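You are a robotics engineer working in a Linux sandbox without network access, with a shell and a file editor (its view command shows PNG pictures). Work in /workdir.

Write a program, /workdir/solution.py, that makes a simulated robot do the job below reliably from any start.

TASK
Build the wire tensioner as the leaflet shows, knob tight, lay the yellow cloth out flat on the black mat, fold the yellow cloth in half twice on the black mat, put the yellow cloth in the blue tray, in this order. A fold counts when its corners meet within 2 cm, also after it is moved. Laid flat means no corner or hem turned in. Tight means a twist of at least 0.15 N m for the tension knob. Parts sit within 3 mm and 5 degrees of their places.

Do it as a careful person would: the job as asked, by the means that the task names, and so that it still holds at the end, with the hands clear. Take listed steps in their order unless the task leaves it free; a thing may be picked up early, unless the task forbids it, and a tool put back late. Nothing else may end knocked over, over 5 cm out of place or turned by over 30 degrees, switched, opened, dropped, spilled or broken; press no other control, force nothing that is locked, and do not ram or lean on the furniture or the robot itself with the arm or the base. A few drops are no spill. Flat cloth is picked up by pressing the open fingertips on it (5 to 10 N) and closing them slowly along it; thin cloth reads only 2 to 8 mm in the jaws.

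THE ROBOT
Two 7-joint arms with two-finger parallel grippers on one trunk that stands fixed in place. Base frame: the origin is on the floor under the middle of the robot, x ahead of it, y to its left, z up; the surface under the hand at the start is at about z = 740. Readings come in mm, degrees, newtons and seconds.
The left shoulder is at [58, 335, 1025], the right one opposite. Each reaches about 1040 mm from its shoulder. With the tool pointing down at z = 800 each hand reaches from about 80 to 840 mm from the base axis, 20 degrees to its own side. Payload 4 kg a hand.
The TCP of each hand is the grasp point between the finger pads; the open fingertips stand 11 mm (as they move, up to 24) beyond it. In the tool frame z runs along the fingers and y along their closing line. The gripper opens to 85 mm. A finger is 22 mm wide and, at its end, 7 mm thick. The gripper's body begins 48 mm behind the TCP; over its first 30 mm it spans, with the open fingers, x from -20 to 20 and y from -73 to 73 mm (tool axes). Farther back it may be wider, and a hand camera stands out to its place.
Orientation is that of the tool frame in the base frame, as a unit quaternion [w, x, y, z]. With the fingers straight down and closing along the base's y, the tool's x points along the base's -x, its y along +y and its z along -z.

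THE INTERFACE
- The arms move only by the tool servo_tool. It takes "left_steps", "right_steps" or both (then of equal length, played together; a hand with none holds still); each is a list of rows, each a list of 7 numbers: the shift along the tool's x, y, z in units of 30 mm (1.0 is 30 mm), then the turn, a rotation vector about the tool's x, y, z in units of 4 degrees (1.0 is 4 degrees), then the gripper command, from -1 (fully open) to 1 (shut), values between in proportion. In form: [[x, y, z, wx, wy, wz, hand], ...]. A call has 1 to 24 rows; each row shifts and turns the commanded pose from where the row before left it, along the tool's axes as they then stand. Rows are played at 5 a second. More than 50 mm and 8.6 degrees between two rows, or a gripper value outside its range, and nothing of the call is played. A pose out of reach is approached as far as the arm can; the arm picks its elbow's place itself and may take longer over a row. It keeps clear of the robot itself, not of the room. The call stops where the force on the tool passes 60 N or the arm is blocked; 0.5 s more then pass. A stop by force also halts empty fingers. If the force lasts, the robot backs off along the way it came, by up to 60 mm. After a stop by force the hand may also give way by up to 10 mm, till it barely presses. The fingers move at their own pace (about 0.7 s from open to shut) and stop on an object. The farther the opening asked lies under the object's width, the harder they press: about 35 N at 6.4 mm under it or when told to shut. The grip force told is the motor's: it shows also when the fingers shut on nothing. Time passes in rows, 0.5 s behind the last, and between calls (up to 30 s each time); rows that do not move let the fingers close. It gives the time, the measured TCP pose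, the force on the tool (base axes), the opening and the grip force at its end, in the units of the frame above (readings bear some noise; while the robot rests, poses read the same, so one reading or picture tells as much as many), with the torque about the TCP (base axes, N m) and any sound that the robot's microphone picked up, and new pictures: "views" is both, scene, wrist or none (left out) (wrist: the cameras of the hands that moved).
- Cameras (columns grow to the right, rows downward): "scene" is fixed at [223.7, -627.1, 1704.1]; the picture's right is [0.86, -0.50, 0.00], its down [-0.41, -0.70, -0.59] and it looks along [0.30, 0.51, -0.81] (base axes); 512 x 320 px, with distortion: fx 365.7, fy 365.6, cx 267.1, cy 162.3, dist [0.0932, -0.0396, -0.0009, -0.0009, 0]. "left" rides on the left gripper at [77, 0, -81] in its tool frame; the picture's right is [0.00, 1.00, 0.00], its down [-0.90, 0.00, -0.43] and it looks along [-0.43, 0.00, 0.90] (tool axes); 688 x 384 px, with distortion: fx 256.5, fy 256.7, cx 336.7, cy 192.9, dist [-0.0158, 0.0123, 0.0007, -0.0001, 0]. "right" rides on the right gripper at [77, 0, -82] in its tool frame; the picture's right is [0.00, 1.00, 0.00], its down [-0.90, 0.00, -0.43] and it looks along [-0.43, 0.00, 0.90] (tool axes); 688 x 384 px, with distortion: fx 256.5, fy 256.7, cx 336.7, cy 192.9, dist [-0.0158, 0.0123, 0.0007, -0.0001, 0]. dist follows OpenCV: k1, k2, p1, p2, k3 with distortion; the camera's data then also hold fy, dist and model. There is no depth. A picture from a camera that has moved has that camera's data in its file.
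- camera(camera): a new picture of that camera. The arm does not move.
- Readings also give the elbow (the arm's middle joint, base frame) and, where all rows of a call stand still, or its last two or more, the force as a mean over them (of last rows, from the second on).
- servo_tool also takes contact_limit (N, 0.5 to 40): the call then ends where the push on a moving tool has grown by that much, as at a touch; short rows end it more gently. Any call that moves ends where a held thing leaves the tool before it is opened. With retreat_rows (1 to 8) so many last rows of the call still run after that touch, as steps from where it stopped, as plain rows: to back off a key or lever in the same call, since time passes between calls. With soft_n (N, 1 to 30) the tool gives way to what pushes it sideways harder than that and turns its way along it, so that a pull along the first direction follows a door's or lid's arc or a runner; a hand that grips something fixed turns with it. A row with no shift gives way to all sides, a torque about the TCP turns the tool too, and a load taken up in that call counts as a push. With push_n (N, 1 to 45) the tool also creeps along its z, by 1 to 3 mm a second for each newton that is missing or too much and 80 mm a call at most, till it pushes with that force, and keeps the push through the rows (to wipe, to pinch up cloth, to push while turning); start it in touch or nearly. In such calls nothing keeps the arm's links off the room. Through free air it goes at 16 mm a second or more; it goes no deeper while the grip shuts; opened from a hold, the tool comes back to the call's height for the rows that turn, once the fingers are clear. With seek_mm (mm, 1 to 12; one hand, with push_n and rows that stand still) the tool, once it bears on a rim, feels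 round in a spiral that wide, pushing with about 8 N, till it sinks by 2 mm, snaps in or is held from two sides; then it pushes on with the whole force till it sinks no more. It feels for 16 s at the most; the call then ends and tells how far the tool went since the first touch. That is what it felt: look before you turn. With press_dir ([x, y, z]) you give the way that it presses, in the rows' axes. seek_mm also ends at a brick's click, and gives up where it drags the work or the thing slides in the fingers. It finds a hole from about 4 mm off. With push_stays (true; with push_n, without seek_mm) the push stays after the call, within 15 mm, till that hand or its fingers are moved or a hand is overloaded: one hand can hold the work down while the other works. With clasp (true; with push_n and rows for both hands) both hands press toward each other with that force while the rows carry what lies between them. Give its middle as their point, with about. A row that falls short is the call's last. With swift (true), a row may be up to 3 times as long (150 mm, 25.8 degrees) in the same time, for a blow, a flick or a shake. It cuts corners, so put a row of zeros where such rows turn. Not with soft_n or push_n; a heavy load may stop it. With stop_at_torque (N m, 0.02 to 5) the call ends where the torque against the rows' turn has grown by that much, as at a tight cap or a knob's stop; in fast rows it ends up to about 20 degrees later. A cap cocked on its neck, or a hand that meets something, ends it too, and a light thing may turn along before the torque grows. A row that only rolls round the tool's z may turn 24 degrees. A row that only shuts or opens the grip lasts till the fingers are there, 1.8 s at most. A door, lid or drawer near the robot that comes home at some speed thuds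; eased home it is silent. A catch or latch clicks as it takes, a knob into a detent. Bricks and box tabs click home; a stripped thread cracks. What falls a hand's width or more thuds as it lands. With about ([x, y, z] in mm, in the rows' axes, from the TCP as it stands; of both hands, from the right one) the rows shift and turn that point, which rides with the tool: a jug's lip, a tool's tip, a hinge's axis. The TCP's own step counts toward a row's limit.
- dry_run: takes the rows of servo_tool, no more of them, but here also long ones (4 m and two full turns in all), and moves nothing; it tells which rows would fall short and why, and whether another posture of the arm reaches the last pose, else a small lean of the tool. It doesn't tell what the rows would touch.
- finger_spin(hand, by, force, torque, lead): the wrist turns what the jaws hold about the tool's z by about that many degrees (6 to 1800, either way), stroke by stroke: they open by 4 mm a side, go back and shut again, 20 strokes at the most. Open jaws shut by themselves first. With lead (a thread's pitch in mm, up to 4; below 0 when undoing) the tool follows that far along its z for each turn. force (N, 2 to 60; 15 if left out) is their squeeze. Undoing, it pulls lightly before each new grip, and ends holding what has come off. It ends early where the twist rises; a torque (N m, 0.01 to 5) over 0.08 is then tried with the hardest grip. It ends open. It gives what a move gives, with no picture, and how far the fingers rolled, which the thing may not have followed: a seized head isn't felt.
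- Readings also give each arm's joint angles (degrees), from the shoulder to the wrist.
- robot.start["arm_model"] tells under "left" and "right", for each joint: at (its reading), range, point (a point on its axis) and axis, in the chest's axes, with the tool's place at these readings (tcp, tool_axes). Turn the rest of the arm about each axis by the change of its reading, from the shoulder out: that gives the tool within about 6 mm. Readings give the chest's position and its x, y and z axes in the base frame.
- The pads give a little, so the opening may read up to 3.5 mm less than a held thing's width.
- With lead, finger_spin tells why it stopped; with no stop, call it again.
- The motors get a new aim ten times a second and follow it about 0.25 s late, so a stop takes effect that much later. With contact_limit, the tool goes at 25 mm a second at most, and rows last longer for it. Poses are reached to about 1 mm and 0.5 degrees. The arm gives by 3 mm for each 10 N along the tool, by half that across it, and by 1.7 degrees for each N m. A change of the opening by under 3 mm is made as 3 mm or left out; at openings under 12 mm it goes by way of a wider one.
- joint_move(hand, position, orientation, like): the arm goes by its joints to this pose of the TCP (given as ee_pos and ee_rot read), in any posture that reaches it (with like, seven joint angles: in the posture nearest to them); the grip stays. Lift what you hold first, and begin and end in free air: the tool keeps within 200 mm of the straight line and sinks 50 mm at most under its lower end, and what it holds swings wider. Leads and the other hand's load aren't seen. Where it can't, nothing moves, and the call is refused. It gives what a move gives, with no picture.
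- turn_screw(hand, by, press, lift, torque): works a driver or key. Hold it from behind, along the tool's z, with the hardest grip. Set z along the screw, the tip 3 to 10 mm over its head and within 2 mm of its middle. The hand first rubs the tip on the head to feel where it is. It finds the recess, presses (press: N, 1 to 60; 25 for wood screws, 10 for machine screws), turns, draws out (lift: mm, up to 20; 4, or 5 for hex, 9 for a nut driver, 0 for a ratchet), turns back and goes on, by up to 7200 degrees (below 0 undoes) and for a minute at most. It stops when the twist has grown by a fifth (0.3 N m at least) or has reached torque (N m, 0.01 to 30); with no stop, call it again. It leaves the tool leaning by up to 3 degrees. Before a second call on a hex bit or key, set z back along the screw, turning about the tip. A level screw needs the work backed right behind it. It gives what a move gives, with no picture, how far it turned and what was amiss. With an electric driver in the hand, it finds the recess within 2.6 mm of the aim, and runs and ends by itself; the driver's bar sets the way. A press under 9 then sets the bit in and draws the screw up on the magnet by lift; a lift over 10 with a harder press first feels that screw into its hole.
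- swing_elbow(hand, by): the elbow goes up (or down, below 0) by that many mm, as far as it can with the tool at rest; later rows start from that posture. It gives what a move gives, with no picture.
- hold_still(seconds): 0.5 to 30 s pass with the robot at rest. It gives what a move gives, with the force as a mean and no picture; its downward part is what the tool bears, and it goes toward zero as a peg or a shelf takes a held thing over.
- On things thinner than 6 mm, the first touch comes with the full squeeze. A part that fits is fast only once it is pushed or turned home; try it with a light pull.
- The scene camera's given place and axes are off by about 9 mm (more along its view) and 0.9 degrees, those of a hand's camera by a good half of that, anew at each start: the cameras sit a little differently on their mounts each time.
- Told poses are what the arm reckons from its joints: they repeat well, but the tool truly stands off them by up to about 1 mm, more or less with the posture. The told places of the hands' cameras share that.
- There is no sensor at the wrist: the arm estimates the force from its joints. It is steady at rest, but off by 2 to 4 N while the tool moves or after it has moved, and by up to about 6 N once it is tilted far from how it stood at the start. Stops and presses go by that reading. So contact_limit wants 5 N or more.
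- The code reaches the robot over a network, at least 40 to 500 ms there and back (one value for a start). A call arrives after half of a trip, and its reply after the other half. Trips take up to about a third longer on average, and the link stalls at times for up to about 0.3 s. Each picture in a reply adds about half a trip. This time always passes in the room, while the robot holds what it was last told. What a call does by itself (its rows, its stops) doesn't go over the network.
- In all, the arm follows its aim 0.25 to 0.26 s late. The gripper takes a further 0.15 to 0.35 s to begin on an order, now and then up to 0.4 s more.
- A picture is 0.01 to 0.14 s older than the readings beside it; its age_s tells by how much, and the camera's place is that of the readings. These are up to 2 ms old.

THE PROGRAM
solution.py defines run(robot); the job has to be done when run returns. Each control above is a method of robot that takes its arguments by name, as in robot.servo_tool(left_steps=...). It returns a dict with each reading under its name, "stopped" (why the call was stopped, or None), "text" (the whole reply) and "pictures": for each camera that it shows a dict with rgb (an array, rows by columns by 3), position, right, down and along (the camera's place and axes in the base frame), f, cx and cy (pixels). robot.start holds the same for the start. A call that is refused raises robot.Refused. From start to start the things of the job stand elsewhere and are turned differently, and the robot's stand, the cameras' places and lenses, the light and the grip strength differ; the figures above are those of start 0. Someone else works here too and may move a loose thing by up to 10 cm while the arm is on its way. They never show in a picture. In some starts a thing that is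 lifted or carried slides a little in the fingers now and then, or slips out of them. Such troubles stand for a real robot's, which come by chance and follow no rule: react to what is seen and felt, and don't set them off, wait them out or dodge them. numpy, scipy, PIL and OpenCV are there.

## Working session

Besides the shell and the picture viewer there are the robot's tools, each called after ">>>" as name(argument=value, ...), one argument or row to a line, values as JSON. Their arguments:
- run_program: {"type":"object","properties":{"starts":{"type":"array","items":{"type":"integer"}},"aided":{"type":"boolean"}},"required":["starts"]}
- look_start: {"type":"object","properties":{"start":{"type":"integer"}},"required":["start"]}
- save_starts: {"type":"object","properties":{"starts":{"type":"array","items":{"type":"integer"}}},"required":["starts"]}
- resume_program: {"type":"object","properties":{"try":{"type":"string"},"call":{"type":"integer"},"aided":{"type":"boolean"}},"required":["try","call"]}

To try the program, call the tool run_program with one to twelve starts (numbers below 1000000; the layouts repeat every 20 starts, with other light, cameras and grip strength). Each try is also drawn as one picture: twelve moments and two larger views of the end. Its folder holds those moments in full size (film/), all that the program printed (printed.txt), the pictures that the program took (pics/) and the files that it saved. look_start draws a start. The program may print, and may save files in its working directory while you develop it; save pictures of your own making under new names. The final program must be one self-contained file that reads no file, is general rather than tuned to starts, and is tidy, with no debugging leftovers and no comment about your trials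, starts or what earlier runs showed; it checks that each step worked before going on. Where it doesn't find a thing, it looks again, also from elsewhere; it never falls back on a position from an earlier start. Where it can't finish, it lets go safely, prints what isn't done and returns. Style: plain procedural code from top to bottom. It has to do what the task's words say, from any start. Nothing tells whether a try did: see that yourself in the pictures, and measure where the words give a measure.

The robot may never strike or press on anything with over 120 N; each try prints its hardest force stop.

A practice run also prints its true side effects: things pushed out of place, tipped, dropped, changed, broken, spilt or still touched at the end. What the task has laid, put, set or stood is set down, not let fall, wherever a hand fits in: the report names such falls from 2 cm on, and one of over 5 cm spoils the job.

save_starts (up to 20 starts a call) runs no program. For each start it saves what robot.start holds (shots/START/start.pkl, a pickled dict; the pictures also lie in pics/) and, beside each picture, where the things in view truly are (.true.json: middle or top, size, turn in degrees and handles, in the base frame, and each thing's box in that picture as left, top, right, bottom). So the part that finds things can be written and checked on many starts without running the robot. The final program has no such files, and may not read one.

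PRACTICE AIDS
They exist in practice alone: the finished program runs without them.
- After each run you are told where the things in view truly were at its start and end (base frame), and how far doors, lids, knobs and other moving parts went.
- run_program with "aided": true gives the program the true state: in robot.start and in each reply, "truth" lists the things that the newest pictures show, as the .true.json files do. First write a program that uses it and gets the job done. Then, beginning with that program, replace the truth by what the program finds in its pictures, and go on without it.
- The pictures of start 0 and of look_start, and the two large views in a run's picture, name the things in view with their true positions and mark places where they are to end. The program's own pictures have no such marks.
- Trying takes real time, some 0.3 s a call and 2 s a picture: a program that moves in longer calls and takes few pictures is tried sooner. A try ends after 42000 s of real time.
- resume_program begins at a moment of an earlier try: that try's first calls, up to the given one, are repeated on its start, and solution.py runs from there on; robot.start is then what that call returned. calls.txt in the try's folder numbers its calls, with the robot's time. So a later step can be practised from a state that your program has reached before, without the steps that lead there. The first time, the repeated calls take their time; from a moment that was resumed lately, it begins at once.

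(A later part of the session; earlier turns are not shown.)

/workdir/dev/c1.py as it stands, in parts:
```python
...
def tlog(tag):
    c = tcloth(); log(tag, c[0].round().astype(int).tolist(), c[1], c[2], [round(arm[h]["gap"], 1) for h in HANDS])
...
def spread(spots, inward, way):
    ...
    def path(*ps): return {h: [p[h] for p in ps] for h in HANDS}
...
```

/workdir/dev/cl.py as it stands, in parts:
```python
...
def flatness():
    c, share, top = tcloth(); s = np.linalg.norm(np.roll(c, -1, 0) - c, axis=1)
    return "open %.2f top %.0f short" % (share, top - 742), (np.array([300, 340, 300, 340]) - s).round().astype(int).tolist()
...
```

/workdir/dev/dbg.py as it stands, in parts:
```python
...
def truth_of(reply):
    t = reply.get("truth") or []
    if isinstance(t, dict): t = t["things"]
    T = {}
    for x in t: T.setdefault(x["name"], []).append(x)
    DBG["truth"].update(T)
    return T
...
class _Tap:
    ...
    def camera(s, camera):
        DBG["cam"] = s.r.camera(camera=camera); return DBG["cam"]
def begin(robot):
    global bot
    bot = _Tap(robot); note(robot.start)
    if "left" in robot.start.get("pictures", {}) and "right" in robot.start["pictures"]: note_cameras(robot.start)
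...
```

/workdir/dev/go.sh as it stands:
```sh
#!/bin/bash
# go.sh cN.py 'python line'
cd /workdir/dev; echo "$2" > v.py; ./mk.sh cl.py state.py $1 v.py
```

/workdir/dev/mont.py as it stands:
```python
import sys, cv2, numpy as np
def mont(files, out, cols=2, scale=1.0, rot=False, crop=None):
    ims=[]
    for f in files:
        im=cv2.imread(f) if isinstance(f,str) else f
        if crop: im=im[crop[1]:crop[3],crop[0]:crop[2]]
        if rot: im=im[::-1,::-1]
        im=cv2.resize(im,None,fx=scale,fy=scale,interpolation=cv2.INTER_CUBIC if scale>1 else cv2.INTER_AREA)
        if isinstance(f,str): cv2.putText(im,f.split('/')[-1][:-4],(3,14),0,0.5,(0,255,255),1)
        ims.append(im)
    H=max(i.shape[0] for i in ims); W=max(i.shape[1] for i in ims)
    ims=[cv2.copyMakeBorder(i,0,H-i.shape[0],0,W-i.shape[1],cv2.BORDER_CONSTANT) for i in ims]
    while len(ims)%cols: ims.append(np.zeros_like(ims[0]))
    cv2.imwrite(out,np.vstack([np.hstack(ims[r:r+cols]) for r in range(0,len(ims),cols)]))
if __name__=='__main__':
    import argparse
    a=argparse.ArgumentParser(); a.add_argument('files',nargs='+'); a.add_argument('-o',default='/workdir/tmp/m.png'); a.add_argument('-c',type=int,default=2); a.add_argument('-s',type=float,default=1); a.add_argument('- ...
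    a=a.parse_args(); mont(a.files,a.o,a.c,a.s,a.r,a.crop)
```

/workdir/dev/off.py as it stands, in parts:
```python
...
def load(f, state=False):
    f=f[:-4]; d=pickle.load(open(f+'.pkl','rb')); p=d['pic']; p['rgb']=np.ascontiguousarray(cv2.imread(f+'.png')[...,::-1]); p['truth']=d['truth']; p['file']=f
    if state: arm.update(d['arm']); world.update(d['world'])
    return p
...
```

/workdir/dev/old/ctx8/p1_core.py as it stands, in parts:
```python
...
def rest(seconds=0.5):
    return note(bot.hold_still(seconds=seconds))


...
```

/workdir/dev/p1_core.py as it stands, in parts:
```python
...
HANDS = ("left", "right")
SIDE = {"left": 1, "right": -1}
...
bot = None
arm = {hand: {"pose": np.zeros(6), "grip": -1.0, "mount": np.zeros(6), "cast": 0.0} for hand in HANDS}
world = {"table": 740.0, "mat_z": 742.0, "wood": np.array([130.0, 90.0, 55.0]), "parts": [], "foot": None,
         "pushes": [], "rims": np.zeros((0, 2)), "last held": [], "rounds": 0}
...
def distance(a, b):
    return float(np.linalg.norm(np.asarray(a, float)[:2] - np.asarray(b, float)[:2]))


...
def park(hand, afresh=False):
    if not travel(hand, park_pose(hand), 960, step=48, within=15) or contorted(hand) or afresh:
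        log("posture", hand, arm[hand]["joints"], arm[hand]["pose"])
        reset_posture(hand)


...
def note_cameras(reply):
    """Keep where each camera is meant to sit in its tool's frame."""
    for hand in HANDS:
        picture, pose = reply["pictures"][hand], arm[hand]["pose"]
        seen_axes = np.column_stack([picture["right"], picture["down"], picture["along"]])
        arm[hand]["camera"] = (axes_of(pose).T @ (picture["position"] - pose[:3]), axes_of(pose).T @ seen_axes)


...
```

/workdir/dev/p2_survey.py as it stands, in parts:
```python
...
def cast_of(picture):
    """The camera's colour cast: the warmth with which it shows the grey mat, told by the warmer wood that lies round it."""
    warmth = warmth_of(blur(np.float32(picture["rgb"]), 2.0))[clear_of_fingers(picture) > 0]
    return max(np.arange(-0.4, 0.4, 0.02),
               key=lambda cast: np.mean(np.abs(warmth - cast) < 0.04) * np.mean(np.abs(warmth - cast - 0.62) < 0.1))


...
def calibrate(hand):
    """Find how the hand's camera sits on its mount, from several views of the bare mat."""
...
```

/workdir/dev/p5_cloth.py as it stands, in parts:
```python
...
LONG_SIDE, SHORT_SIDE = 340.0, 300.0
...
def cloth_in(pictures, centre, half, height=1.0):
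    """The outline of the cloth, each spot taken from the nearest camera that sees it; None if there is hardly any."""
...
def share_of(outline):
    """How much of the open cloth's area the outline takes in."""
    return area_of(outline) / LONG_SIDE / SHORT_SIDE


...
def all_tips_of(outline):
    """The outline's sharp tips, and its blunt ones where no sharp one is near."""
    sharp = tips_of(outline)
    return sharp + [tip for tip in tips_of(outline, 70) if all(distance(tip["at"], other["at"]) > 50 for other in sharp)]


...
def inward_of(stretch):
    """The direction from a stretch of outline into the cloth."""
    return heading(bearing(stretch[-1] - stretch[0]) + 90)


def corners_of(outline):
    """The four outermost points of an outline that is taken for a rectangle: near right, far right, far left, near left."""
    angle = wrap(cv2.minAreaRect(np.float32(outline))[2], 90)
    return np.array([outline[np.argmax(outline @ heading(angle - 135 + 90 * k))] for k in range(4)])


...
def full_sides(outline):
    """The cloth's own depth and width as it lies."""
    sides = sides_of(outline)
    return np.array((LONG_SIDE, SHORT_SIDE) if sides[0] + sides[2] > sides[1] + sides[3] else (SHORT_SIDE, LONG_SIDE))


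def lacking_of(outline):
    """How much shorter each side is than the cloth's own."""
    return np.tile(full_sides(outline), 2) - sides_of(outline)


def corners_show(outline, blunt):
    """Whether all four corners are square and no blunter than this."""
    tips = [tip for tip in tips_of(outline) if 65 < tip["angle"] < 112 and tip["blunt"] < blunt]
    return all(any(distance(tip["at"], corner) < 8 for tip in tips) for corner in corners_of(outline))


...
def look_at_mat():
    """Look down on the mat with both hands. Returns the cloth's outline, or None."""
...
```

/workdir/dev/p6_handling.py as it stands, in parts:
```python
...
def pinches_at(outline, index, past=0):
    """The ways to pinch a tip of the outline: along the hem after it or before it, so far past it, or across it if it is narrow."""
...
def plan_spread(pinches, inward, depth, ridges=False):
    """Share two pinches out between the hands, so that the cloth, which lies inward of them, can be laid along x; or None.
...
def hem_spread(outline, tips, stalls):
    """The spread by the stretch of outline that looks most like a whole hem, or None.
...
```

```bash
cd /workdir/dev; python3 - <<'E'
import glob,pickle,base64,numpy as np
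f=sorted(glob.glob('/workdir/runs/124_start146/s*.pkl'))[-1]
w=pickle.load(open(f,'rb'))['world']
w['mat']={'middle':np.array([543.,101.]),'sides':np.array([420.,440.]),'yaw':0.}; w['last held']=[]; w['rounds']=0; w['pushes']=[]
open('state.py','w').write('''
def restore(robot):
    import base64
    begin(robot); world.update(pickle.loads(base64.b64decode(%r)))
    for h in HANDS: arm[h]["pose"][3] = 90 * SIDE[h]
    rest()
'''%base64.b64encode(pickle.dumps(w)))
d=pickle.load(open(f,'rb')); print({k:(v if k!='fingers' else '') for k,v in d['arm']['left'].items()}.keys())
E
grep -n "def note_cameras" -A22 p1_core.py; grep -n "def note(" -A18 p1_core.py; grep -n "def shoot" -A16 p1_core.py
```

```text
dict_keys(['pose', 'grip', 'mount', 'joints', 'elbow', 'gap', 'squeeze', 'force', 'torque', 'camera'])
310:def note_cameras(reply):
311-    """Keep where each camera is meant to sit in its tool's frame."""
312-    for hand in HANDS:
313-        picture, pose = reply["pictures"][hand], arm[hand]["pose"]
314-        seen_axes = np.column_stack([picture["right"], picture["down"], picture["along"]])
315-        arm[hand]["camera"] = (axes_of(pose).T @ (picture["position"] - pose[:3]), axes_of(pose).T @ seen_axes)
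316-
317-
318-def camera_frame(picture, mount=None):
319-    """The camera's place and its axes (as columns), corrected for how it sits on its mount."""
320-    mount = arm[picture["hand"]]["mount"] if mount is None else mount
321-    axes = np.column_stack([picture["right"], picture["down"], picture["along"]])
322-    return picture["position"] + axes @ mount[:3], axes @ Rotation.from_rotvec(mount[3:], degrees=True).as_matrix()
323-
324-
325-def project(picture, points, mount=None):
326-    place, axes = camera_frame(picture, mount)
327-    seen = (np.asarray(points, float) - place) @ axes
328-    depth = np.maximum(seen[..., 2], 1.0)
329-    x, y = np.clip(seen[..., 0] / depth, -2, 2), np.clip(seen[..., 1] / depth, -2, 2)
330-    k1, k2, p1, p2, k3 = picture["dist"]
331-    r2 = x * x + y * y
332-    scale = 1 + r2 * (k1 + r2 * (k2 + r2 * k3))
121:def note(reply):
122-    """Keep the readings of a reply."""
123-    for hand in HANDS:
124-        if hand + "_ee_pos" in reply:
125-            state, position = arm[hand], reply[hand + "_ee_pos"]
126-            state["joints"] = np.array(reply[hand + "_joint angles"], float)
127-            wound = middle_yaw(hand, position) - SIDE[hand] * state["joints"][6]
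128-            w, x, y, z = reply[hand + "_ee_rot"]
129-            state["pose"] = pose_from(position, Rotation.from_quat([x, y, z, w]).as_matrix(), wound)
130-            state["elbow"] = np.array(reply[hand + "_elbow"], float)
131-            state["gap"] = reply[hand + "_finger_gap"]
132-            state["squeeze"] = reply[hand + "_gripper_force"]
133-            state["force"] = np.array(reply.get(hand + "_mean force", reply[hand + "_force"]), float)
134-            state["torque"] = np.array(reply[hand + "_ft_torque"], float)
135-    return reply
136-
137-
138-def row_between(a, b, grip):
139-    axes = axes_of(a)
300:def shoot(hand):
301-    """A picture from a hand's camera once the arm has settled, with the pose and opening that the hand had."""
302-    time.sleep(0.2)
303-    picture = dict(bot.camera(camera=hand)["pictures"][hand], hand=hand, gap=arm[hand]["gap"])
304-    offset, turn = arm[hand]["camera"]
305-    axes = np.column_stack([picture["right"], picture["down"], picture["along"]]) @ turn.T
306-    picture["pose"] = pose_from(picture["position"] - axes @ offset, axes, arm[hand]["pose"][3])
307-    return picture
308-
309-
310-def note_cameras(reply):
311-    """Keep where each camera is meant to sit in its tool's frame."""
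312-    for hand in HANDS:
313-        picture, pose = reply["pictures"][hand], arm[hand]["pose"]
314-        seen_axes = np.column_stack([picture["right"], picture["down"], picture["along"]])
315-        arm[hand]["camera"] = (axes_of(pose).T @ (picture["position"] - pose[:3]), axes_of(pose).T @ seen_axes)
316-
```

```bash
cd /workdir/dev; cat > c54.py <<'E'
def setup(robot):
    restore(robot)
    P = {h: bot.camera(camera=h)["pictures"][h] for h in HANDS}; note_cameras({"pictures": P})
    if MOUNTS:
        for h, (m, c) in zip(HANDS, MOUNTS): arm[h]["mount"], arm[h]["cast"] = np.array(m), c
    else:
        for h in HANDS:
            arm[h]["cast"] = c = cast_of(dict(P[h], hand=h, gap=85.))
            park(HANDS[h == "left"])
            try: calibrate(h)
            except Trouble as e: log(e)
            arm[h]["cast"] = c; log("cast", c)
_lift = lift_pair
def lift_pair(*a):
    ok = _lift(*a)
    r = bot.camera(camera="scene"); truth_of(r); DBG["n"] += 1; cv2.imwrite("scene%03d.png" % DBG["n"], r["pictures"]["scene"]["rgb"][..., ::-1]); tlog("HANG")
    return ok
def view():
    o = look_at_mat(); tlog("VIEW"); log(round(share_of(o), 3), lacking_of(o), *flatness()); return o
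def hem_job(outline, k, flip, ridges=True):
    corners = corners_of(outline); idx = [int(np.argmin(np.linalg.norm(outline - corners[j % 4], axis=1))) for j in (k, k + 1)]
    inward = inward_of(outline[idx]); length = full_sides(outline)[k % 2]
    pinches = [pinches_at(outline, i)[way] for i, way in zip(idx, (ridges, not ridges))]
    return plan_spread(pinches, -inward if flip else inward, LONG_SIDE + SHORT_SIDE - length, ridges)
def run(robot):
    setup(robot); o = view()
    for k, flip in PLAN:
        job = hem_job(o, k, flip); log("job", k, flip, job and (job["way"], job["turn"]))
        if job: spread(job)
        o = view()
E
./go.sh c54.py 'MOUNTS=None; PLAN=[(3,True),(1,False),(1,True)]'
```

```text
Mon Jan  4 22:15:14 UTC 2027
```

>>> resume_program(
  try="128_start186",
  call=333,
  aided=true,
)

```text
start 186: the program ran to its end; ended at 792 s after 68 calls; force stops 0; side effects: none; picture: runs/129_start186/film.png
truly, at the start (base frame, mm): tensioner foot middle [398.0, -208.0, 791.0], turned -16.0 degrees; pressure disc middle [503.0, -188.0, 744.0], turned 84.0 degrees; felt pad middle [689.0, -308.0, 745.0], turned 39.0 degrees; felt pad middle [696.0, -168.0, 745.0], turned -150.0 degrees; pressure disc middle [487.0, -310.0, 744.0], turned 32.0 degrees; buffer sleeve middle [622.0, -183.0, 751.0], turned 45.0 degrees; thrust collar middle [594.0, -267.0, 744.0], turned -107.0 degrees; tension knob middle [392.0, -325.0, 748.0], turned 127.0 degrees; yellow cloth middle [707.0, 457.0, 760.0], its own corners [[756.0, 522.0, 781.0], [644.0, 546.0, 745.0], [632.0, 393.0, 776.0], [748.0, 373.0, 745.0]], 24% lying open; black mat top [545.0, 100.0, 742.0], turned -90.0 degrees; tray top [474.0, 465.0, 744.0], turned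 -96.0 degrees; blue tray middle [474.0, 465.0, 752.0], turned -96.0 degrees; white tub middle [706.0, 458.0, 760.0], turned -95.0 degrees
truly, at the end (base frame, mm): tensioner foot middle [398.0, -207.0, 791.0], turned -16.0 degrees; pressure disc middle [398.0, -208.0, 794.0], turned 88.0 degrees; felt pad middle [397.0, -207.0, 785.0], turned 43.0 degrees; felt pad middle [398.0, -207.0, 775.0], turned -148.0 degrees; pressure disc middle [398.0, -207.0, 766.0], turned 32.0 degrees; buffer sleeve middle [397.0, -207.0, 809.0], turned 49.0 degrees; tension knob middle [398.0, -207.0, 837.0], turned 93.0 degrees; yellow cloth middle [498.0, 114.0, 750.0], its own corners [[540.0, 300.0, 743.0], [458.0, 260.0, 762.0], [486.0, -53.0, 771.0], [540.0, -41.0, 743.0]], 41% lying open; black mat top [545.0, 100.0, 742.0], turned -90.0 degrees; tray top [474.0, 465.0, 744.0], turned -96.0 degrees; blue tray middle [474.0, 465.0, 752.0], turned -96.0 degrees; white tub middle [704.0, 458.0, 760.0], turned -96.0 degrees
```

```bash
cd /workdir/dev; cat ../runs/129_start186/log.txt; head -20 vw.py; cat off.py | head -40
```

```text
[661|1308|s6] mount left [-3.58, -0.3, 2.91, 0.32, 0.18, 0.15] 0.211698167112516
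[661|1308|s6] cast -0.019999999999999685
[692|1333|s12] mount right [-1.46, 5.71, 11.97, -0.68, -0.15, 0.26] 0.27752833013431655
[692|1333|s12] cast -0.0399999999999997
[698|1339|s14] VIEW [[606, 293, 743], [391, 275, 743], [389, -48, 743], [606, -33, 743]] 0.87 768.0 [85.2, 85.2]
[698|1339|s14] 0.834 [46.5 13.3 49.2 19.2] open 0.87 top 26 short [84, 17, 82, 14]
[698|1339|s14] job 3 True (np.float64(1.0), 0.10890879273358678)
[710|1356|s14] pinched [('left', 3.6, array([450., 264., 768.,  87.,  -0.,  -0.])), ('right', 3.1, array([449., -37., 768., -90.,   0.,  -0.]))]
[715|1374|s15] HANG [[284, 295, 755], [278, 285, 982], [275, -54, 980], [262, -36, 757]] 0.11 1018.0 [2.9, 2.4]
[730|1420|s17] VIEW [[426, 306, 743], [644, 274, 749], [564, -51, 744], [418, -34, 747]] 0.72 768.0 [85.2, 85.2]
[730|1420|s17] 0.693 [108.4  11.4  76.7   2.7] open 0.72 top 26 short [80, 5, 153, 0]
[730|1420|s17] job 1 False (np.float64(1.0), 7.2771410655147974)
[740|1441|s17] pinched [('left', 2.4, array([592., 275., 771.,  88.,   0.,  -1.])), ('right', 4.1, array([554., -38., 769., -94.,   0.,  -1.]))]
[745|1463|s18] HANG [[310, 246, 764], [278, 280, 986], [281, -58, 1018], [263, -64, 833]] 0.14 1021.0 [2.4, 4.1]
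[760|1526|s20] VIEW [[428, 258, 743], [633, 262, 745], [660, -60, 745], [477, -78, 746]] 0.77 776.0 [85.2, 85.2]
[760|1526|s20] 0.737 [76.   9.4 74.5  1.9] open 0.77 top 34 short [95, 17, 116, 0]
[760|1526|s20] job 1 True (np.float64(-1.0), -8.306893434379816)
[772|1552|s20] pinched [('left', 4.8, array([598., 261., 768.,  99.,   0.,  -0.])), ('right', 5.3, array([645., -52., 769., -81.,   1.,  -1.]))]
[775|1572|s21] HANG [[739, 296, 828], [763, 265, 1003], [757, -57, 1014], [724, -38, 832]] 0.18 1021.0 [4.8, 4.3]
[791|1629|s23] VIEW [[540, 300, 743], [458, 260, 762], [486, -53, 771], [540, -41, 743]] 0.41 780.0 [84.7, 85.2]
[791|1629|s23] 0.378 [206.6   3.6 176.5   4.8] open 0.41 top 38 short [207, 26, 238, -1]
# vw.py RUN [first] [cols] [size]: all pictures of a run, overview pairs fused
exec(open('/workdir/dev/off.py').read())
runs=sys.argv[1].split(','); first=int(sys.argv[2]) if len(sys.argv)>2 else 0; cols=int(sys.argv[3]) if len(sys.argv)>3 else 5; S=int(sys.argv[4]) if len(sys.argv)>4 else 320
only=sys.argv[5].split(',') if len(sys.argv)>5 else None
ims=[]
for run in runs:
  F=[f for f in sorted(glob.glob(f'/workdir/runs/{run}/s[0-9]*.png')) if int(os.path.basename(f)[1:4])>=first and (not only or any(o in os.path.basename(f) for o in only))]
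  k=0
  while k<len(F):
    f=F[k]
    if 'l_look_at_mat' in f and k+1<len(F):
        ims.append(fused([load(f,True),load(F[k+1],True)],half=250,scale=500/(S-1))[0][:S,:S]); k+=2; continue
    im=cv2.imread(f); h,w=im.shape[:2]; im=cv2.resize(im[:,(w-h)//2-16:(w+h)//2+16],(S,S*h//(h+32)),interpolation=cv2.INTER_AREA)
    cv2.putText(im,os.path.basename(f)[:-4],(3,14),0,0.5,(0,255,255),1); ims.append(im); k+=1
mont(ims,'/workdir/tmp/m.png',cols)
# offline helpers: exec(open('/workdir/dev/off.py').read())
import glob, pickle, os, sys, time
sys.path.insert(0,'/workdir/dev')
for _f in sorted(glob.glob('/workdir/dev/p[0-9]*.py')): exec(compile(open(_f).read(),_f,'exec'))
from mont import mont
np.set_printoptions(precision=2, suppress=True, linewidth=200)
def log(*a): print(*a)
def load(f, state=False):
    f=f[:-4]; d=pickle.load(open(f+'.pkl','rb')); p=d['pic']; p['rgb']=np.ascontiguousarray(cv2.imread(f+'.png')[...,::-1]); p['truth']=d['truth']; p['file']=f
    if state: arm.update(d['arm']); world.update(d['world'])
    return p
def pics(run, pat, state=False): return [load(f,state) for f in sorted(glob.glob(f'/workdir/runs/{run}/s[0-9]*{pat}*.png'))]
def bgr(a): return np.ascontiguousarray(np.clip(a,0,255).astype(np.uint8)[...,::-1])
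import json
def start_pic(i,h='right'):
    s=pickle.load(open(f'/workdir/shots/{i}/start.pkl','rb')); p=dict(s['pictures'][h]); p.update(hand=h,gap=85.,file=f'shots/{i}')
    T={}
    for x in json.load(open(f'/workdir/shots/{i}/pics/000_{h}.true.json'))['things']: T.setdefault(x['name'],[]).append(x)
    p['truth']=T; return p
def calib(r):
    for h in HANDS: arm[h]['mount']=np.zeros(6)
    world['mat']=find_mat(pics(r,'wide'))
    for h in HANDS: arm[h]['mount']=fit_mount(pics(r,h[0]+'_cal')+pics(r,h[0]+'_wide'))[0]
def fused(P, z=742.5, half=290, scale=1.0):
    c=world['mat']['middle']; out=0; tot=0
    for p in P:
        rgb,v,o=top_view(p,c,half,z,scale); g=o+scale*np.moveaxis(np.indices(v.shape),0,-1)
        w=v*np.exp(-np.linalg.norm(g-p['position'][:2],axis=-1)/3).astype(np.float64); out=out+rgb*w[...,None]; tot=tot+w
    im=bgr(out/(tot[...,None]+1e-300))
    T=[p['truth']['yellow cloth'][0] for p in P if 'yellow cloth' in p['truth']]
    if T:
        for i,k in enumerate(T[-1]['own_corners']):
            q=((np.array(k[:2])-o)/scale)[::-1].round().astype(int); cv2.circle(im,tuple(map(int,q)),4,(255,0,255),1); cv2.putText(im,str(i),(int(q[0])+5,int(q[1])),0,0.45,(255,255,0),1)
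        cv2.putText(im,P[0]['file'].split('runs/')[1][:16]+' %.2f'%T[-1]['lies_open'],(3,14),0,0.5,(0,255,255),1)
    return im,o
```

```bash
cd /workdir/dev; python3 vw.py 129_start186 13 4 400 look_at_mat; python3 - <<'E'
import cv2,glob,numpy as np
m=cv2.imread('/workdir/tmp/m.png')
s=[cv2.resize(cv2.imread(f)[40:240,120:386],(533,400),interpolation=cv2.INTER_CUBIC) for f in sorted(glob.glob('/workdir/runs/129_start186/scene*.png'))]
s=np.hstack(s); s=np.pad(s,((0,0),(0,m.shape[1]-s.shape[1]),(0,0)))
cv2.imwrite('/workdir/tmp/m.png',np.vstack([m,s]))
E
```

```text
(no output)
```

View /workdir/tmp/m.png

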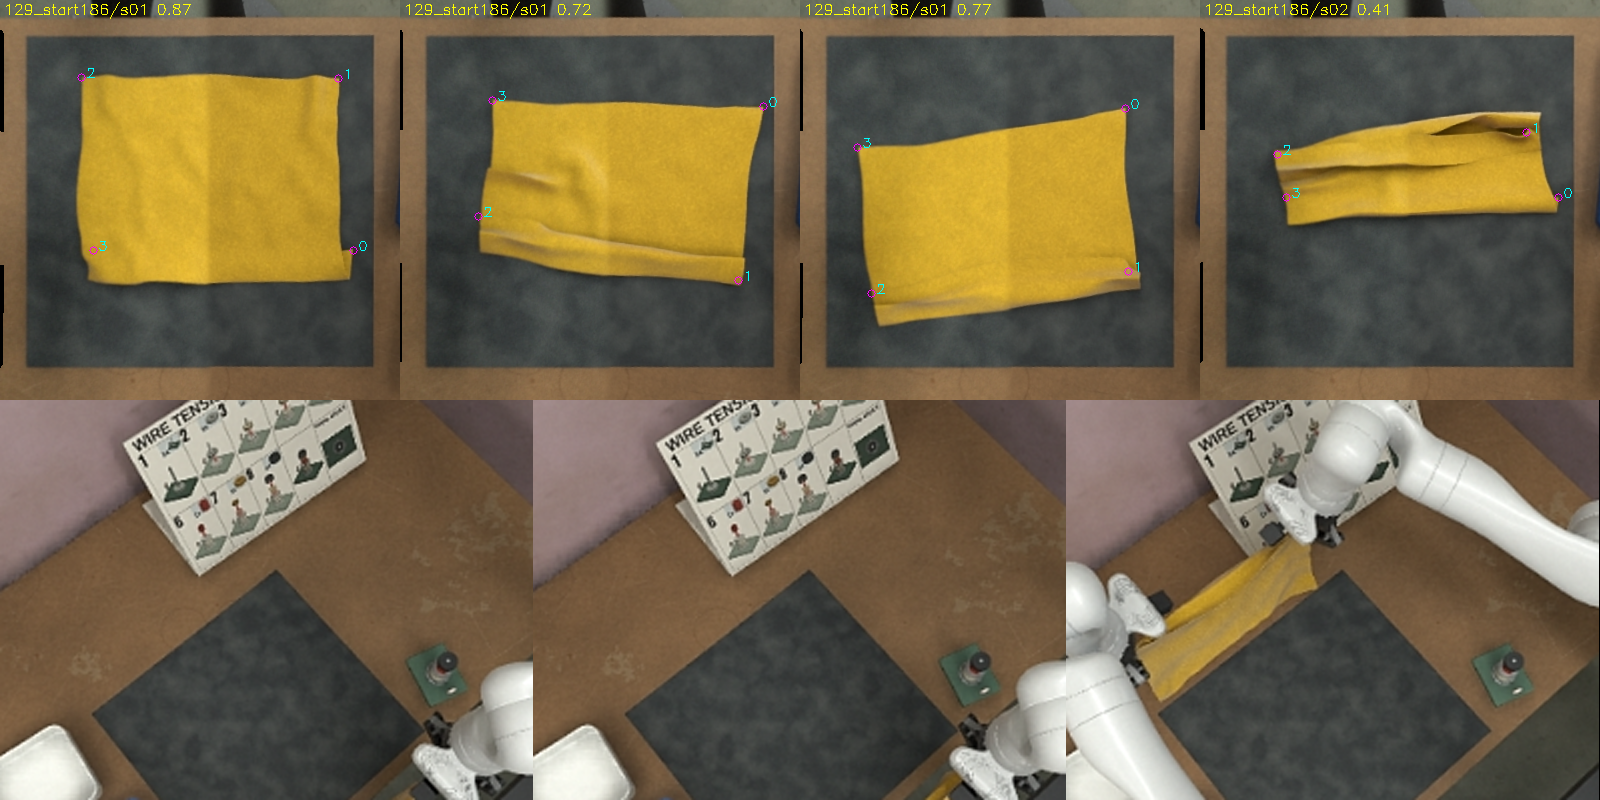

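```bash
cd /workdir/dev; cat > hs.py <<'E'
# hs.py: after each hem spread, how far each true corner lies inside the outline, by held / trailing
exec(open('/workdir/dev/off.py').read())
import re
def log(*a): pass
rows=[]
for r in sorted(glob.glob('/workdir/runs/1[012]*_start*')):
    if not os.path.exists(r+'/log.txt'): continue
    L=open(r+'/log.txt').read().splitlines(); cur=None
    for n,l in enumerate(L):
        if ' choice ' in l:
            m=re.search(r'\((True|False), (-?\d+), np.float64\((-?1.0)\), ([\d.]+), (True|False)\)',l)
            cur=dict(run=os.path.basename(r),hem=m[1]=='True',turn=int(m[2]),way=float(m[3]),ridges=m[5]=='True',before=float(l.split()[2]),stalls=int(l.split()[3])) if m else None
        elif cur and ' pinched ' in l: cur['gaps']=[float(x) for x in re.findall(r"t', ([\d.]+),",l)]
        elif cur and 'left the tool' in l: cur=None
        elif cur and ' VIEW ' in l:
            s=int(re.search(r'\|s(\d+)\]',l)[1]); cur['s']=s
            if cur['hem'] and 'gaps' in cur: rows.append(cur)
            cur=None
print(len(rows)); out=[]
for c in rows:
    try: P=[load(glob.glob(f"/workdir/runs/{c['run']}/s{c['s']-k:03d}_*.png")[0],True) for k in (1,0)]
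    except Exception as e: continue
    for h in HANDS: arm[h].setdefault('cast',0.)
    o=cloth_in(P,world['mat']['middle'],330)
    if o is None or 'yellow cloth' not in P[1]['truth']: continue
    c.update(o=o,t=np.array(P[1]['truth']['yellow cloth'][0]['own_corners']),world=dict(world)); out.append(c)
pickle.dump(out,open('hs.pkl','wb')); print(len(out))
E
time python3 hs.py
```

```text
705
705
real	1m40.460s
user	1m24.179s
sys	0m19.978s
```

```bash
cd /workdir/dev; cat > hs2.py <<'E'
exec(open('/workdir/dev/off.py').read())
def log(*a): pass
R=pickle.load(open('hs.pkl','rb')); n=0
for c in R:
    o=c['o']; sh=share_of(o); lk=lacking_of(o)
    if sh<0.7 or c['stalls']>1: continue
    n+=1
    k=corners_of(o); t=c['t'][:,:2]
    from scipy.optimize import linear_sum_assignment as A
    D=np.linalg.norm(k[:,None]-t[None],axis=-1); i,j=A(D); d=D[i,j]
    held,trail=([1,2],[0,3]) if c['way']>0 else ([0,3],[1,2])
    if d.max()<22: continue
    world.update(c['world'])
    tips=all_tips_of(o); sc=[max([x['score'] for x in tips if distance(x['at'],q)<12],default=0) for q in k]; sc=np.array(sc)
    if not (min(d[held])>15 or min(d[trail])>15 or ((d>22)&(sc>0.5)).any()): continue
    try: job=hem_spread(o,tips,c['stalls'])
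    except Exception as e: job=None
    nxt=job and sorted(int(np.argmin(np.linalg.norm(k-p['at'],axis=1))) for p in job['pinches'].values())
    print(c['run'][:3],c['run'][9:].rjust(3),'s%d'%c['s'],'R' if c['ridges'] else '-',int(c['way']),'%.2f>%.2f'%(c['before'],sh),lk.round().astype(int),'gaps',c['gaps'],'held',d[held].round().astype(int),sc[held].round(1),'trail',d[trail].round().astype(int),sc[trail].round(1),'show' if corners_show(o,9) and sh>.8 else '', 'next',nxt and ('H' if nxt==held else 'T' if nxt==trail else 'S'))
print(n)
E
python3 hs2.py
```

```text
101  78 s148 - -1 0.57>0.81 [22 67 13 30] gaps [3.0, 1.9] held [27  0] [0. 1.] trail [48  1] [0.7 0.9]  next S
101  79 s80 - -1 0.49>0.77 [ 6 93 26 31] gaps [2.8, 3.7] held [2 7] [1.  0.2] trail [ 2 56] [0.9 0.7]  next S
101  82 s70 - -1 0.59>0.88 [23  2 10 67] gaps [2.6, 2.9] held [32  1] [0.7 0.7] trail [2 0] [0.7 1. ] show next S
101  86 s68 - -1 0.61>0.95 [ 6  7 39 11] gaps [2.8, 2.8] held [1 1] [0.9 0.8] trail [ 3 35] [0.9 0.5] show next S
104  87 s127 - 1 0.46>0.75 [22 61 18 62] gaps [3.5, 3.2] held [ 1 49] [0.9 1. ] trail [ 1 45] [0.9 1. ]  next S
104  87 s129 R -1 0.75>0.79 [64  9 58  7] gaps [5.1, 4.9] held [54 53] [1.  0.9] trail [1 1] [0.8 0.9]  next T
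104  91 s75 - -1 0.43>0.73 [10 98  4 29] gaps [2.6, 3.6] held [8 1] [0.2 1. ] trail [92  0] [0.9 1. ]  next S
104  91 s135 - -1 0.50>0.77 [42 83  3 24] gaps [3.3, 2.6] held [23  3] [0.6 0.5] trail [73  6] [0.  0.9]  next S
104  91 s137 - 1 0.78>0.87 [61 15 -2 32] gaps [3.6, 3.3] held [4 4] [0.5 0.9] trail [33 18] [0.6 0.2]  next S
104  91 s139 - -1 0.87>0.87 [ 2  3 22 84] gaps [2.0, 2.6] held [36  4] [0.8 0.2] trail [ 3 17] [1. 1.]  next T
104  92 s88 - 1 0.50>0.73 [52 29 41 59] gaps [2.9, 3.2] held [58  0] [0.8 0.8] trail [78  0] [0.7 1. ]  next S
104  93 s72 - -1 0.52>0.91 [ 9  1  5 78] gaps [2.9, 3.2] held [36  1] [0.8 0.7] trail [1 2] [1.  0.9] show next T
104  94 s135 - -1 0.79>0.92 [11  3 24 43] gaps [2.4, 3.6] held [36  1] [0.6 0.9] trail [ 0 17] [0.9 0.9]  next T
104  95 s75 - -1 0.51>0.73 [26 70 56 24] gaps [2.9, 3.6] held [1 4] [0.9 0.5] trail [18 34] [0.  0.1]  next S
104  96 s147 - 1 0.92>0.93 [49 12  7 28] gaps [2.5, 5.9] held [2 1] [0.1 0.9] trail [24 18] [0.6 0.5]  next T
104  97 s195 - -1 0.42>0.75 [128  48  20  28] gaps [2.8, 3.6] held [111  19] [0.2 0.2] trail [49  2] [0.2 1. ]  next T
105 100 s151 - -1 0.47>0.74 [37 92  9 25] gaps [2.9, 2.9] held [6 2] [0.2 0.9] trail [74  2] [0.8 1. ]  next S
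105 104 s175 - -1 0.62>0.75 [ -5 106   3  64] gaps [2.8, 3.9] held [15  1] [0.  0.9] trail [89  1] [0.7 0.9]  next S
105 106 s90 - -1 0.64>0.86 [37 22 68 41] gaps [2.9, 5.0] held [33 17] [1. 0.] trail [ 3 14] [0.9 0. ]  next S
105 106 s92 R -1 0.86>0.85 [57 20 30 45] gaps [7.2, 4.7] held [ 1 33] [1.  0.9] trail [37 14] [0. 0.]  next H
105 106 s94 R -1 0.85>0.85 [55 23 25 44] gaps [6.8, 5.0] held [ 1 34] [1.  0.9] trail [36 16] [0. 0.]  next S
105 106 s112 - -1 0.55>0.77 [50 29 23 37] gaps [2.5, 4.3] held [ 1 34] [0.9 0.7] trail [10  1] [0.4 0.9]  next S
105 106 s114 R -1 0.77>0.95 [38  8 12  6] gaps [2.5, 5.0] held [31  1] [0.8 1. ] trail [3 7] [1.  0.7] show next T
105 107 s224 - -1 0.53>0.80 [27 11 29 55] gaps [2.9, 2.9] held [ 1 29] [0.7 0.9] trail [12  2] [0.2 0.8]  next S
110 112 s71 - -1 0.59>0.95 [ 8  4 34 26] gaps [2.8, 2.8] held [1 1] [0.9 0.7] trail [ 1 31] [0.9 0.6] show next S
110 112 s196 - -1 0.90>0.73 [50 30 53 55] gaps [5.2, 2.4] held [49  1] [0.6 0.8] trail [58  1] [0.9 0.9]  next T
110 112 s236 - -1 0.94>0.77 [30 45 41 72] gaps [2.8, 3.2] held [38  1] [0.2 0.9] trail [24 36] [0. 1.]  next T
110 112 s252 - -1 0.56>0.73 [69 21 55 99] gaps [2.4, 3.2] held [19 67] [0.4 0. ] trail [20 49] [0.7 0.5]  next T
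110 112 s254 R 1 0.73>0.70 [85 21 70 90] gaps [2.4, 0.4] held [18 50] [0.4 0.5] trail [19 70] [0.4 0.4]  next H
110 112 s256 R 1 0.70>0.80 [25 65 65 44] gaps [2.0, 3.6] held [20 33] [0.6 0.3] trail [17 20] [0.3 0. ]  next T
110 112 s258 - 1 0.80>0.78 [55 66 53 41] gaps [3.2, 0.0] held [19 35] [0.3 0.4] trail [18 14] [0.3 0. ]  next T
110 112 s260 R -1 0.78>0.78 [50 58 36 33] gaps [3.2, 2.8] held [22  3] [0.6 0.7] trail [16 42] [0.7 0.1]  next T
110 113 s126 R 1 0.85>0.94 [ 6  4 42 11] gaps [2.3, 2.3] held [1 9] [1.  0.7] trail [ 5 31] [0.6 0.6] show next T
110 113 s234 - 1 0.66>0.80 [29 46 12 66] gaps [2.3, 2.1] held [13  2] [0.1 0.4] trail [37 18] [0.7 0.2]  next S
110 113 s238 - 1 0.78>0.78 [  0 107  11  60] gaps [2.8, 2.3] held [47  1] [0.4 0.7] trail [32 20] [0.5 0.2]  next S
110 114 s73 - -1 0.54>0.85 [25  6 19 52] gaps [2.8, 2.8] held [35  1] [0.9 0.9] trail [ 3 18] [0.7 0.9] show next S
110 114 s138 - -1 0.57>0.88 [33  9  5 40] gaps [2.8, 2.0] held [29  1] [0.8 0.9] trail [15  1] [0.9 0.9] show next S
110 114 s180 - -1 0.56>0.73 [15 89  8 64] gaps [2.4, 4.4] held [28  1] [0.7 0.9] trail [72 12] [0.9 0.6]  next S
110 114 s182 R -1 0.73>0.79 [55 13 67  9] gaps [4.0, 2.8] held [39 38] [0.7 0.8] trail [8 2] [0.7 0.8]  next T
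110 115 s74 - -1 0.69>0.85 [ 5 26 62 52] gaps [4.9, 2.8] held [1 3] [0.8 0.4] trail [ 1 36] [1.  0.6] show next S
110 115 s80 R 1 0.93>0.84 [16 19 79 10] gaps [3.1, 2.8] held [ 1 45] [0.7 0.9] trail [1 1] [0.9 0.8] show next T
110 115 s155 - -1 0.64>0.75 [30 65 33 45] gaps [5.2, 2.8] held [ 1 31] [1.  0.7] trail [36 22] [0.6 0. ]  next S
110 115 s157 R 1 0.76>0.87 [20 16 40  7] gaps [3.5, 2.8] held [ 1 38] [0.8 1. ] trail [1 2] [0.9 0.9] show next T
110 117 s163 - -1 0.52>0.86 [ 7 30 51 34] gaps [2.3, 3.0] held [3 2] [0.5 0.8] trail [17 28] [0.3 0.3]  next H
110 117 s165 - -1 0.86>0.82 [ 6 46 77 53] gaps [6.8, 3.0] held [3 4] [0.5 0.1] trail [18 38] [0.  0.3]  next S
110 117 s167 - -1 0.82>0.75 [ 44  29  65 101] gaps [2.7, 4.2] held [ 1 65] [0.5 0.2] trail [35 38] [0.1 0.4]  next S
110 117 s179 - -1 0.48>0.87 [46 23 16 42] gaps [2.7, 3.0] held [34  2] [0.9 0.8] trail [19  5] [0.  0.9]  next T
110 118 s256 - 1 0.69>0.88 [ 3  3 15 57] gaps [4.8, 3.2] held [0 0] [0.9 0.9] trail [ 5 25] [1.  0.5] show next T
110 119 s75 - -1 0.50>0.76 [12 92 -2 43] gaps [2.3, 3.5] held [8 2] [0.6 0.9] trail [83  3] [0.8 0.9]  next S
110 119 s134 - -1 0.55>0.88 [-2 20 32 52] gaps [2.7, 2.3] held [ 1 33] [0.9 0.3] trail [ 1 33] [1.  0.7]  next T
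110 119 s168 R 1 0.91>0.86 [ 1  7 76 21] gaps [3.1, 2.7] held [ 1 34] [0.9 0.8] trail [ 1 17] [0.9 0.3]  next S
110 119 s214 - 1 0.69>0.83 [33 44 51  0] gaps [7.4, 3.1] held [ 3 25] [0.6 0.7] trail [8 1] [0.7 1. ] show next T
110 120 s163 - -1 0.50>0.70 [55 98 39 39] gaps [2.7, 2.4] held [1 5] [0.9 0.2] trail [85 35] [0.  0.3]  next H
110 120 s165 - -1 0.70>0.72 [ 39 102  21  22] gaps [2.4, 3.2] held [1 2] [0.9 0. ] trail [61 37] [0.5 0. ]  next S
110 120 s167 - -1 0.72>0.74 [48 83  9 35] gaps [2.4, 2.7] held [1 3] [0.9 0.1] trail [39 36] [0. 0.]  next S
110 120 s301 - -1 0.47>0.87 [26 48 38  8] gaps [2.7, 2.7] held [4 1] [1. 1.] trail [36 24] [0.  0.5]  next S
110 121 s85 - -1 0.50>0.72 [25 63 32 61] gaps [3.6, 2.9] held [2 2] [0.6 0. ] trail [ 1 44] [0.8 0.6]  next S
110 121 s117 - -1 0.97>0.84 [11 17 29 58] gaps [5.8, 2.5] held [ 1 48] [0.7 0.8] trail [3 4] [0.9 0.9] show next T
110 121 s153 - 1 0.65>0.88 [ 6 44 56 18] gaps [3.2, 2.5] held [16 41] [0.4 0.8] trail [ 3 17] [1. 0.]  next H
110 122 s232 - -1 0.45>0.83 [61  5 30 14] gaps [4.4, 3.6] held [2 3] [0.2 1. ] trail [33 19] [0.9 1. ]  next T
110 122 s234 R 1 0.84>0.79 [ 5 43 39 42] gaps [2.8, 3.6] held [31 34] [0.6 1. ] trail [0 3] [0.9 0.9]  next T
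110 123 s68 - -1 0.51>0.92 [ 1  4 20 48] gaps [2.4, 3.1] held [36  2] [0.6 0.9] trail [ 5 18] [1. 1.] show next T
110 123 s180 - -1 0.43>0.77 [26 74 36 51] gaps [2.4, 2.4] held [ 4 30] [0.3 0.5] trail [61  1] [0.  0.8]  next S
110 123 s184 - -1 0.85>0.79 [64 28 52 31] gaps [2.4, 2.4] held [ 1 45] [0.6 0.6] trail [25  1] [0.1 0.9]  next T
121 124 s142 - 1 0.80>0.70 [54 58 64 88] gaps [2.9, 7.9] held [58  1] [0.9 0.8] trail [78 33] [0.6 0.2]  next S
121 125 s72 - -1 0.57>0.93 [-1 -1 10 59] gaps [2.4, 3.1] held [30  1] [0.6 0.9] trail [1 1] [0.9 1. ] show next T
121 126 s68 - -1 0.57>0.92 [ 5 10 37 21] gaps [2.3, 2.8] held [2 1] [0.9 0.9] trail [ 3 35] [0.9 0.9] show next S
121 126 s236 - -1 0.53>0.93 [46  7 25  6] gaps [2.3, 2.8] held [2 1] [0.9 0.9] trail [36 20] [0.  0.9]  next S
121 127 s68 - -1 0.59>0.92 [ 2  3 33 15] gaps [2.4, 2.9] held [2 2] [0.9 0.9] trail [ 1 32] [0.8 1. ] show next T
121 127 s74 R 1 0.93>0.88 [ 4  5 70  4] gaps [2.4, 2.9] held [ 1 36] [1.  0.9] trail [1 2] [0.9 0.9] show next T
121 127 s218 - -1 0.44>0.77 [71 20 45 16] gaps [3.1, 3.1] held [1 3] [0.7 0.6] trail [27  2] [0.8 0.5]  next S
121 128 s70 - -1 0.44>0.84 [13  9 91 22] gaps [4.0, 2.9] held [ 2 28] [1.  0.5] trail [ 1 37] [0.9 0.5]  next T
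121 128 s179 - -1 0.57>0.90 [ 2 42 47 16] gaps [2.3, 3.2] held [ 1 17] [0.7 0.3] trail [25 37] [0.4 0.6]  next T
121 129 s77 - -1 0.51>0.73 [25 96  2 48] gaps [2.9, 3.2] held [37  1] [0.5 1. ] trail [65  2] [0.8 0.8]  next S
121 129 s138 - -1 0.91>0.84 [19 62  8 53] gaps [2.9, 4.4] held [17 19] [0.6 0.8] trail [45  3] [0.5 1. ] show next S
121 130 s71 - -1 0.43>0.76 [63 69 28 78] gaps [6.5, 2.4] held [34 33] [0.8 0.6] trail [ 1 58] [0.2 0. ]  next S
121 130 s73 - -1 0.76>0.78 [53  4 81 62] gaps [4.0, 4.0] held [ 2 44] [0.2 0. ] trail [34  3] [0.8 0.9]  next T
121 130 s122 - -1 0.54>0.71 [64 43 58 83] gaps [4.0, 2.9] held [ 2 88] [1.  0.2] trail [20 69] [0.2 0.5]  next S
121 131 s137 - 1 0.78>0.72 [52 54 86 37] gaps [2.8, 3.2] held [ 1 48] [0.9 0.6] trail [ 2 32] [0.8 0.4]  next S
121 131 s139 R -1 0.73>0.85 [ 4  6 42 49] gaps [8.1, 2.8] held [ 1 30] [0.8 0.8] trail [2 2] [0.8 0.9] show next T
121 131 s218 - -1 0.59>0.85 [46 16 12 54] gaps [2.3, 2.8] held [32  1] [0.9 0.9] trail [8 1] [0.5 0.9] show next S
121 133 s172 - -1 0.53>0.90 [ 0 66 44 13] gaps [4.8, 2.2] held [1 3] [0.9 0.8] trail [33 38] [0.1 0.1]  next H
121 136 s113 - -1 0.40>0.84 [13 28 86 29] gaps [4.7, 2.7] held [ 0 39] [0.8 0.6] trail [ 3 17] [0.9 0. ]  next S
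121 137 s237 - -1 0.45>0.75 [-4 86 10 28] gaps [3.6, 3.3] held [10  3] [0.1 0.9] trail [72  2] [0.8 0.8]  next S
121 137 s307 - -1 0.46>0.72 [131  55   5  38] gaps [2.6, 4.0] held [24 18] [0.7 0.4] trail [2 2] [1.  0.9]  next S
122 134 s279 - 1 0.50>0.93 [ 4  2 54 12] gaps [3.2, 2.9] held [ 1 13] [1.  0.2] trail [ 2 26] [0.9 0.7]  next S
122 135 s255 - -1 0.62>0.79 [42 76 35 43] gaps [4.1, 4.1] held [34  1] [0.8 0.9] trail [17  4] [0.5 0.5]  next T
122 135 s257 R 1 0.79>0.88 [12 54 21 45] gaps [3.3, 3.7] held [38  2] [0.5 0.5] trail [ 1 35] [0.9 0.2]  next S
122 138 s235 - -1 0.65>0.77 [85 41 15 62] gaps [4.3, 4.1] held [50  2] [0.7 0.9] trail [42  7] [0.  0.8]  next S
122 139 s122 - -1 0.54>0.85 [25 49  8 31] gaps [3.7, 3.9] held [22  1] [0.6 0.8] trail [ 3 13] [0.9 0. ]  next S
122 140 s68 - -1 0.61>0.87 [30  8 52 52] gaps [3.2, 2.8] held [36  1] [0.8 0.9] trail [ 0 37] [1.  0.3]  next S
122 140 s74 R -1 0.87>0.82 [ 5  0 85 25] gaps [2.8, 2.8] held [ 1 37] [0.5 0.7] trail [1 1] [1.  0.9] show next T
122 140 s262 - 1 0.95>0.94 [46  4  0  5] gaps [2.4, 2.8] held [1 3] [0.8 0.9] trail [39  2] [0.7 0.9] show next T
122 141 s68 - -1 0.59>0.79 [45 18 35 67] gaps [2.7, 3.2] held [34  1] [0.9 0.8] trail [4 2] [0.9 1. ]  next S
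122 141 s137 - 1 0.65>0.86 [21 56 13 57] gaps [3.2, 4.1] held [52  1] [0.  0.9] trail [38  7] [0.8 0.6]  next T
122 141 s139 R -1 0.86>0.86 [57 25 15 48] gaps [3.6, 6.5] held [32  4] [0.6 0.5] trail [24  1] [0. 1.]  next S
122 141 s231 - 1 0.67>0.73 [ 32  68  12 101] gaps [3.6, 4.4] held [52  1] [0.9 0.9] trail [18 22] [0.4 0.2]  next S
122 141 s233 R 1 0.73>0.74 [92  4 98  7] gaps [3.2, 3.2] held [54 61] [0.7 0.8] trail [17  1] [0.3 1. ]  next T
122 141 s235 - -1 0.74>0.85 [52  5 43 24] gaps [4.8, 3.6] held [21  1] [0. 1.] trail [34 33] [0.6 1. ]  next T
122 141 s237 R 1 0.85>0.82 [66 21 46  7] gaps [4.1, 3.6] held [33 34] [0.6 0.9] trail [17  1] [0.3 1. ]  next T
122 144 s75 - 1 0.60>0.72 [128  14  47  24] gaps [5.6, 8.8] held [75 37] [0.8 0.8] trail [17  1] [0.  0.8]  next H
122 144 s210 - -1 0.47>0.78 [ 65  73  50 -16] gaps [6.4, 2.0] held [16  2] [0.3 1. ] trail [61  2] [0.5 0.7]  next S
122 144 s258 R -1 0.84>0.82 [42 44 29 17] gaps [8.8, 2.4] held [5 3] [0.3 0.4] trail [32  2] [0.9 0.9]  next T
122 144 s260 R 1 0.82>0.85 [23 40  8 36] gaps [2.4, 4.4] held [32  2] [0.9 1. ] trail [30  5] [0.3 0.8]  next T
122 145 s174 R 1 0.94>0.87 [27 49 -6 41] gaps [2.9, 0.0] held [35 15] [0.9 0.4] trail [1 1] [0.9 0.9] show next S
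122 145 s291 - 1 0.85>0.84 [43 30 26 35] gaps [2.9, 3.5] held [21  2] [0.3 0.7] trail [34  2] [0.7 0.9]  next T
122 145 s299 - -1 0.48>0.87 [19 20 47 53] gaps [4.4, 3.3] held [ 1 26] [0.5 0.5] trail [3 1] [0.9 0.4] show next T
122 149 s72 - -1 0.49>0.86 [35  9 42 12] gaps [3.7, 2.7] held [0 1] [0.9 0.9] trail [27 35] [1.  0.7] show next T
122 149 s126 - -1 0.51>0.78 [69 42 14 54] gaps [3.1, 4.1] held [39  0] [0.6 1. ] trail [50  2] [0.8 0.9]  next T
122 149 s197 - -1 0.52>0.73 [59 59 14 90] gaps [4.4, 2.7] held [36  0] [0.7 0.9] trail [56  2] [0.  0.8]  next T
122 150 s238 - -1 0.59>0.73 [12 56 56 57] gaps [3.2, 2.7] held [ 1 42] [0.9 0.9] trail [ 2 46] [0.9 0.8]  next T
122 150 s240 R 1 0.73>0.77 [25 52 31 53] gaps [3.6, 2.4] held [ 2 35] [0.6 0.3] trail [ 1 48] [1.  0.9]  next T
124 146 s69 - -1 0.54>0.95 [ 7  7 29 19] gaps [2.7, 2.7] held [1 2] [0.9 0.9] trail [ 1 31] [0.9 0.6] show next S
124 146 s271 - -1 0.78>0.73 [27 48 80 78] gaps [1.7, 4.8] held [ 1 34] [0.8 0.1] trail [16 35] [0.6 0.4]  next T
124 146 s273 R 1 0.73>0.74 [21 22 76 59] gaps [2.1, 4.4] held [20 21] [0.3 0.1] trail [ 0 44] [0.9 0.3]  next T
124 151 s91 - -1 0.38>0.80 [39 37 59 42] gaps [14.0, 4.0] held [11  2] [0.5 0.5] trail [48 10] [0.9 0.8]  next T
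124 151 s290 - -1 0.40>0.74 [ 70 -14  55 106] gaps [3.5, 8.0] held [29 66] [0.7 0.4] trail [0 9] [1.  0.7]  next T
124 152 s76 - -1 0.56>0.95 [-2  0 34 54] gaps [2.9, 2.5] held [31  1] [0.3 0.9] trail [ 3 27] [0.9 0.6] show next S
124 152 s171 - -1 0.51>0.78 [14 67 68 18] gaps [2.9, 2.9] held [20 35] [0.2 0.6] trail [ 5 67] [0.9 0. ]  next S
124 152 s226 - -1 0.55>0.87 [ 8  3 46 51] gaps [8.6, 2.5] held [23  2] [0.5 0.4] trail [3 1] [0.8 1. ]  next T
124 153 s287 - -1 0.47>0.75 [53 45 32 53] gaps [3.1, 2.4] held [ 3 36] [0.9 0.6] trail [31 19] [0.  0.9]  next S
124 155 s139 - 1 0.72>0.89 [ 0 75 12 -1] gaps [4.7, 2.3] held [ 1 45] [0.9 0.6] trail [3 0] [0.9 1. ] show next T
124 156 s227 - -1 0.52>0.76 [36  5 56 47] gaps [3.8, 3.8] held [17 23] [0.9 0.2] trail [2 1] [0.9 0.9]  next T
124 156 s339 - -1 0.52>0.85 [43 19 13 16] gaps [3.8, 2.8] held [0 1] [1.  0.8] trail [36  5] [0.9 0.5] show next T
124 156 s345 R 1 0.91>0.86 [51 14 12  1] gaps [3.1, 3.5] held [31  2] [0.9 0.9] trail [1 3] [0.9 1. ] show next T
124 158 s102 - 1 0.62>0.84 [ 0 87 22  0] gaps [2.4, 2.8] held [35  3] [0.9 0.2] trail [2 0] [1.  0.9]  next T
124 158 s170 - -1 0.63>0.80 [54 56 33 49] gaps [2.8, 2.8] held [ 1 27] [0.9 0.7] trail [45 17] [0.  0.3]  next S
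124 158 s172 - -1 0.81>0.87 [88 19  6 44] gaps [2.8, 7.6] held [33 18] [0.8 0.3] trail [37  1] [0.3 1. ]  next S
508
```

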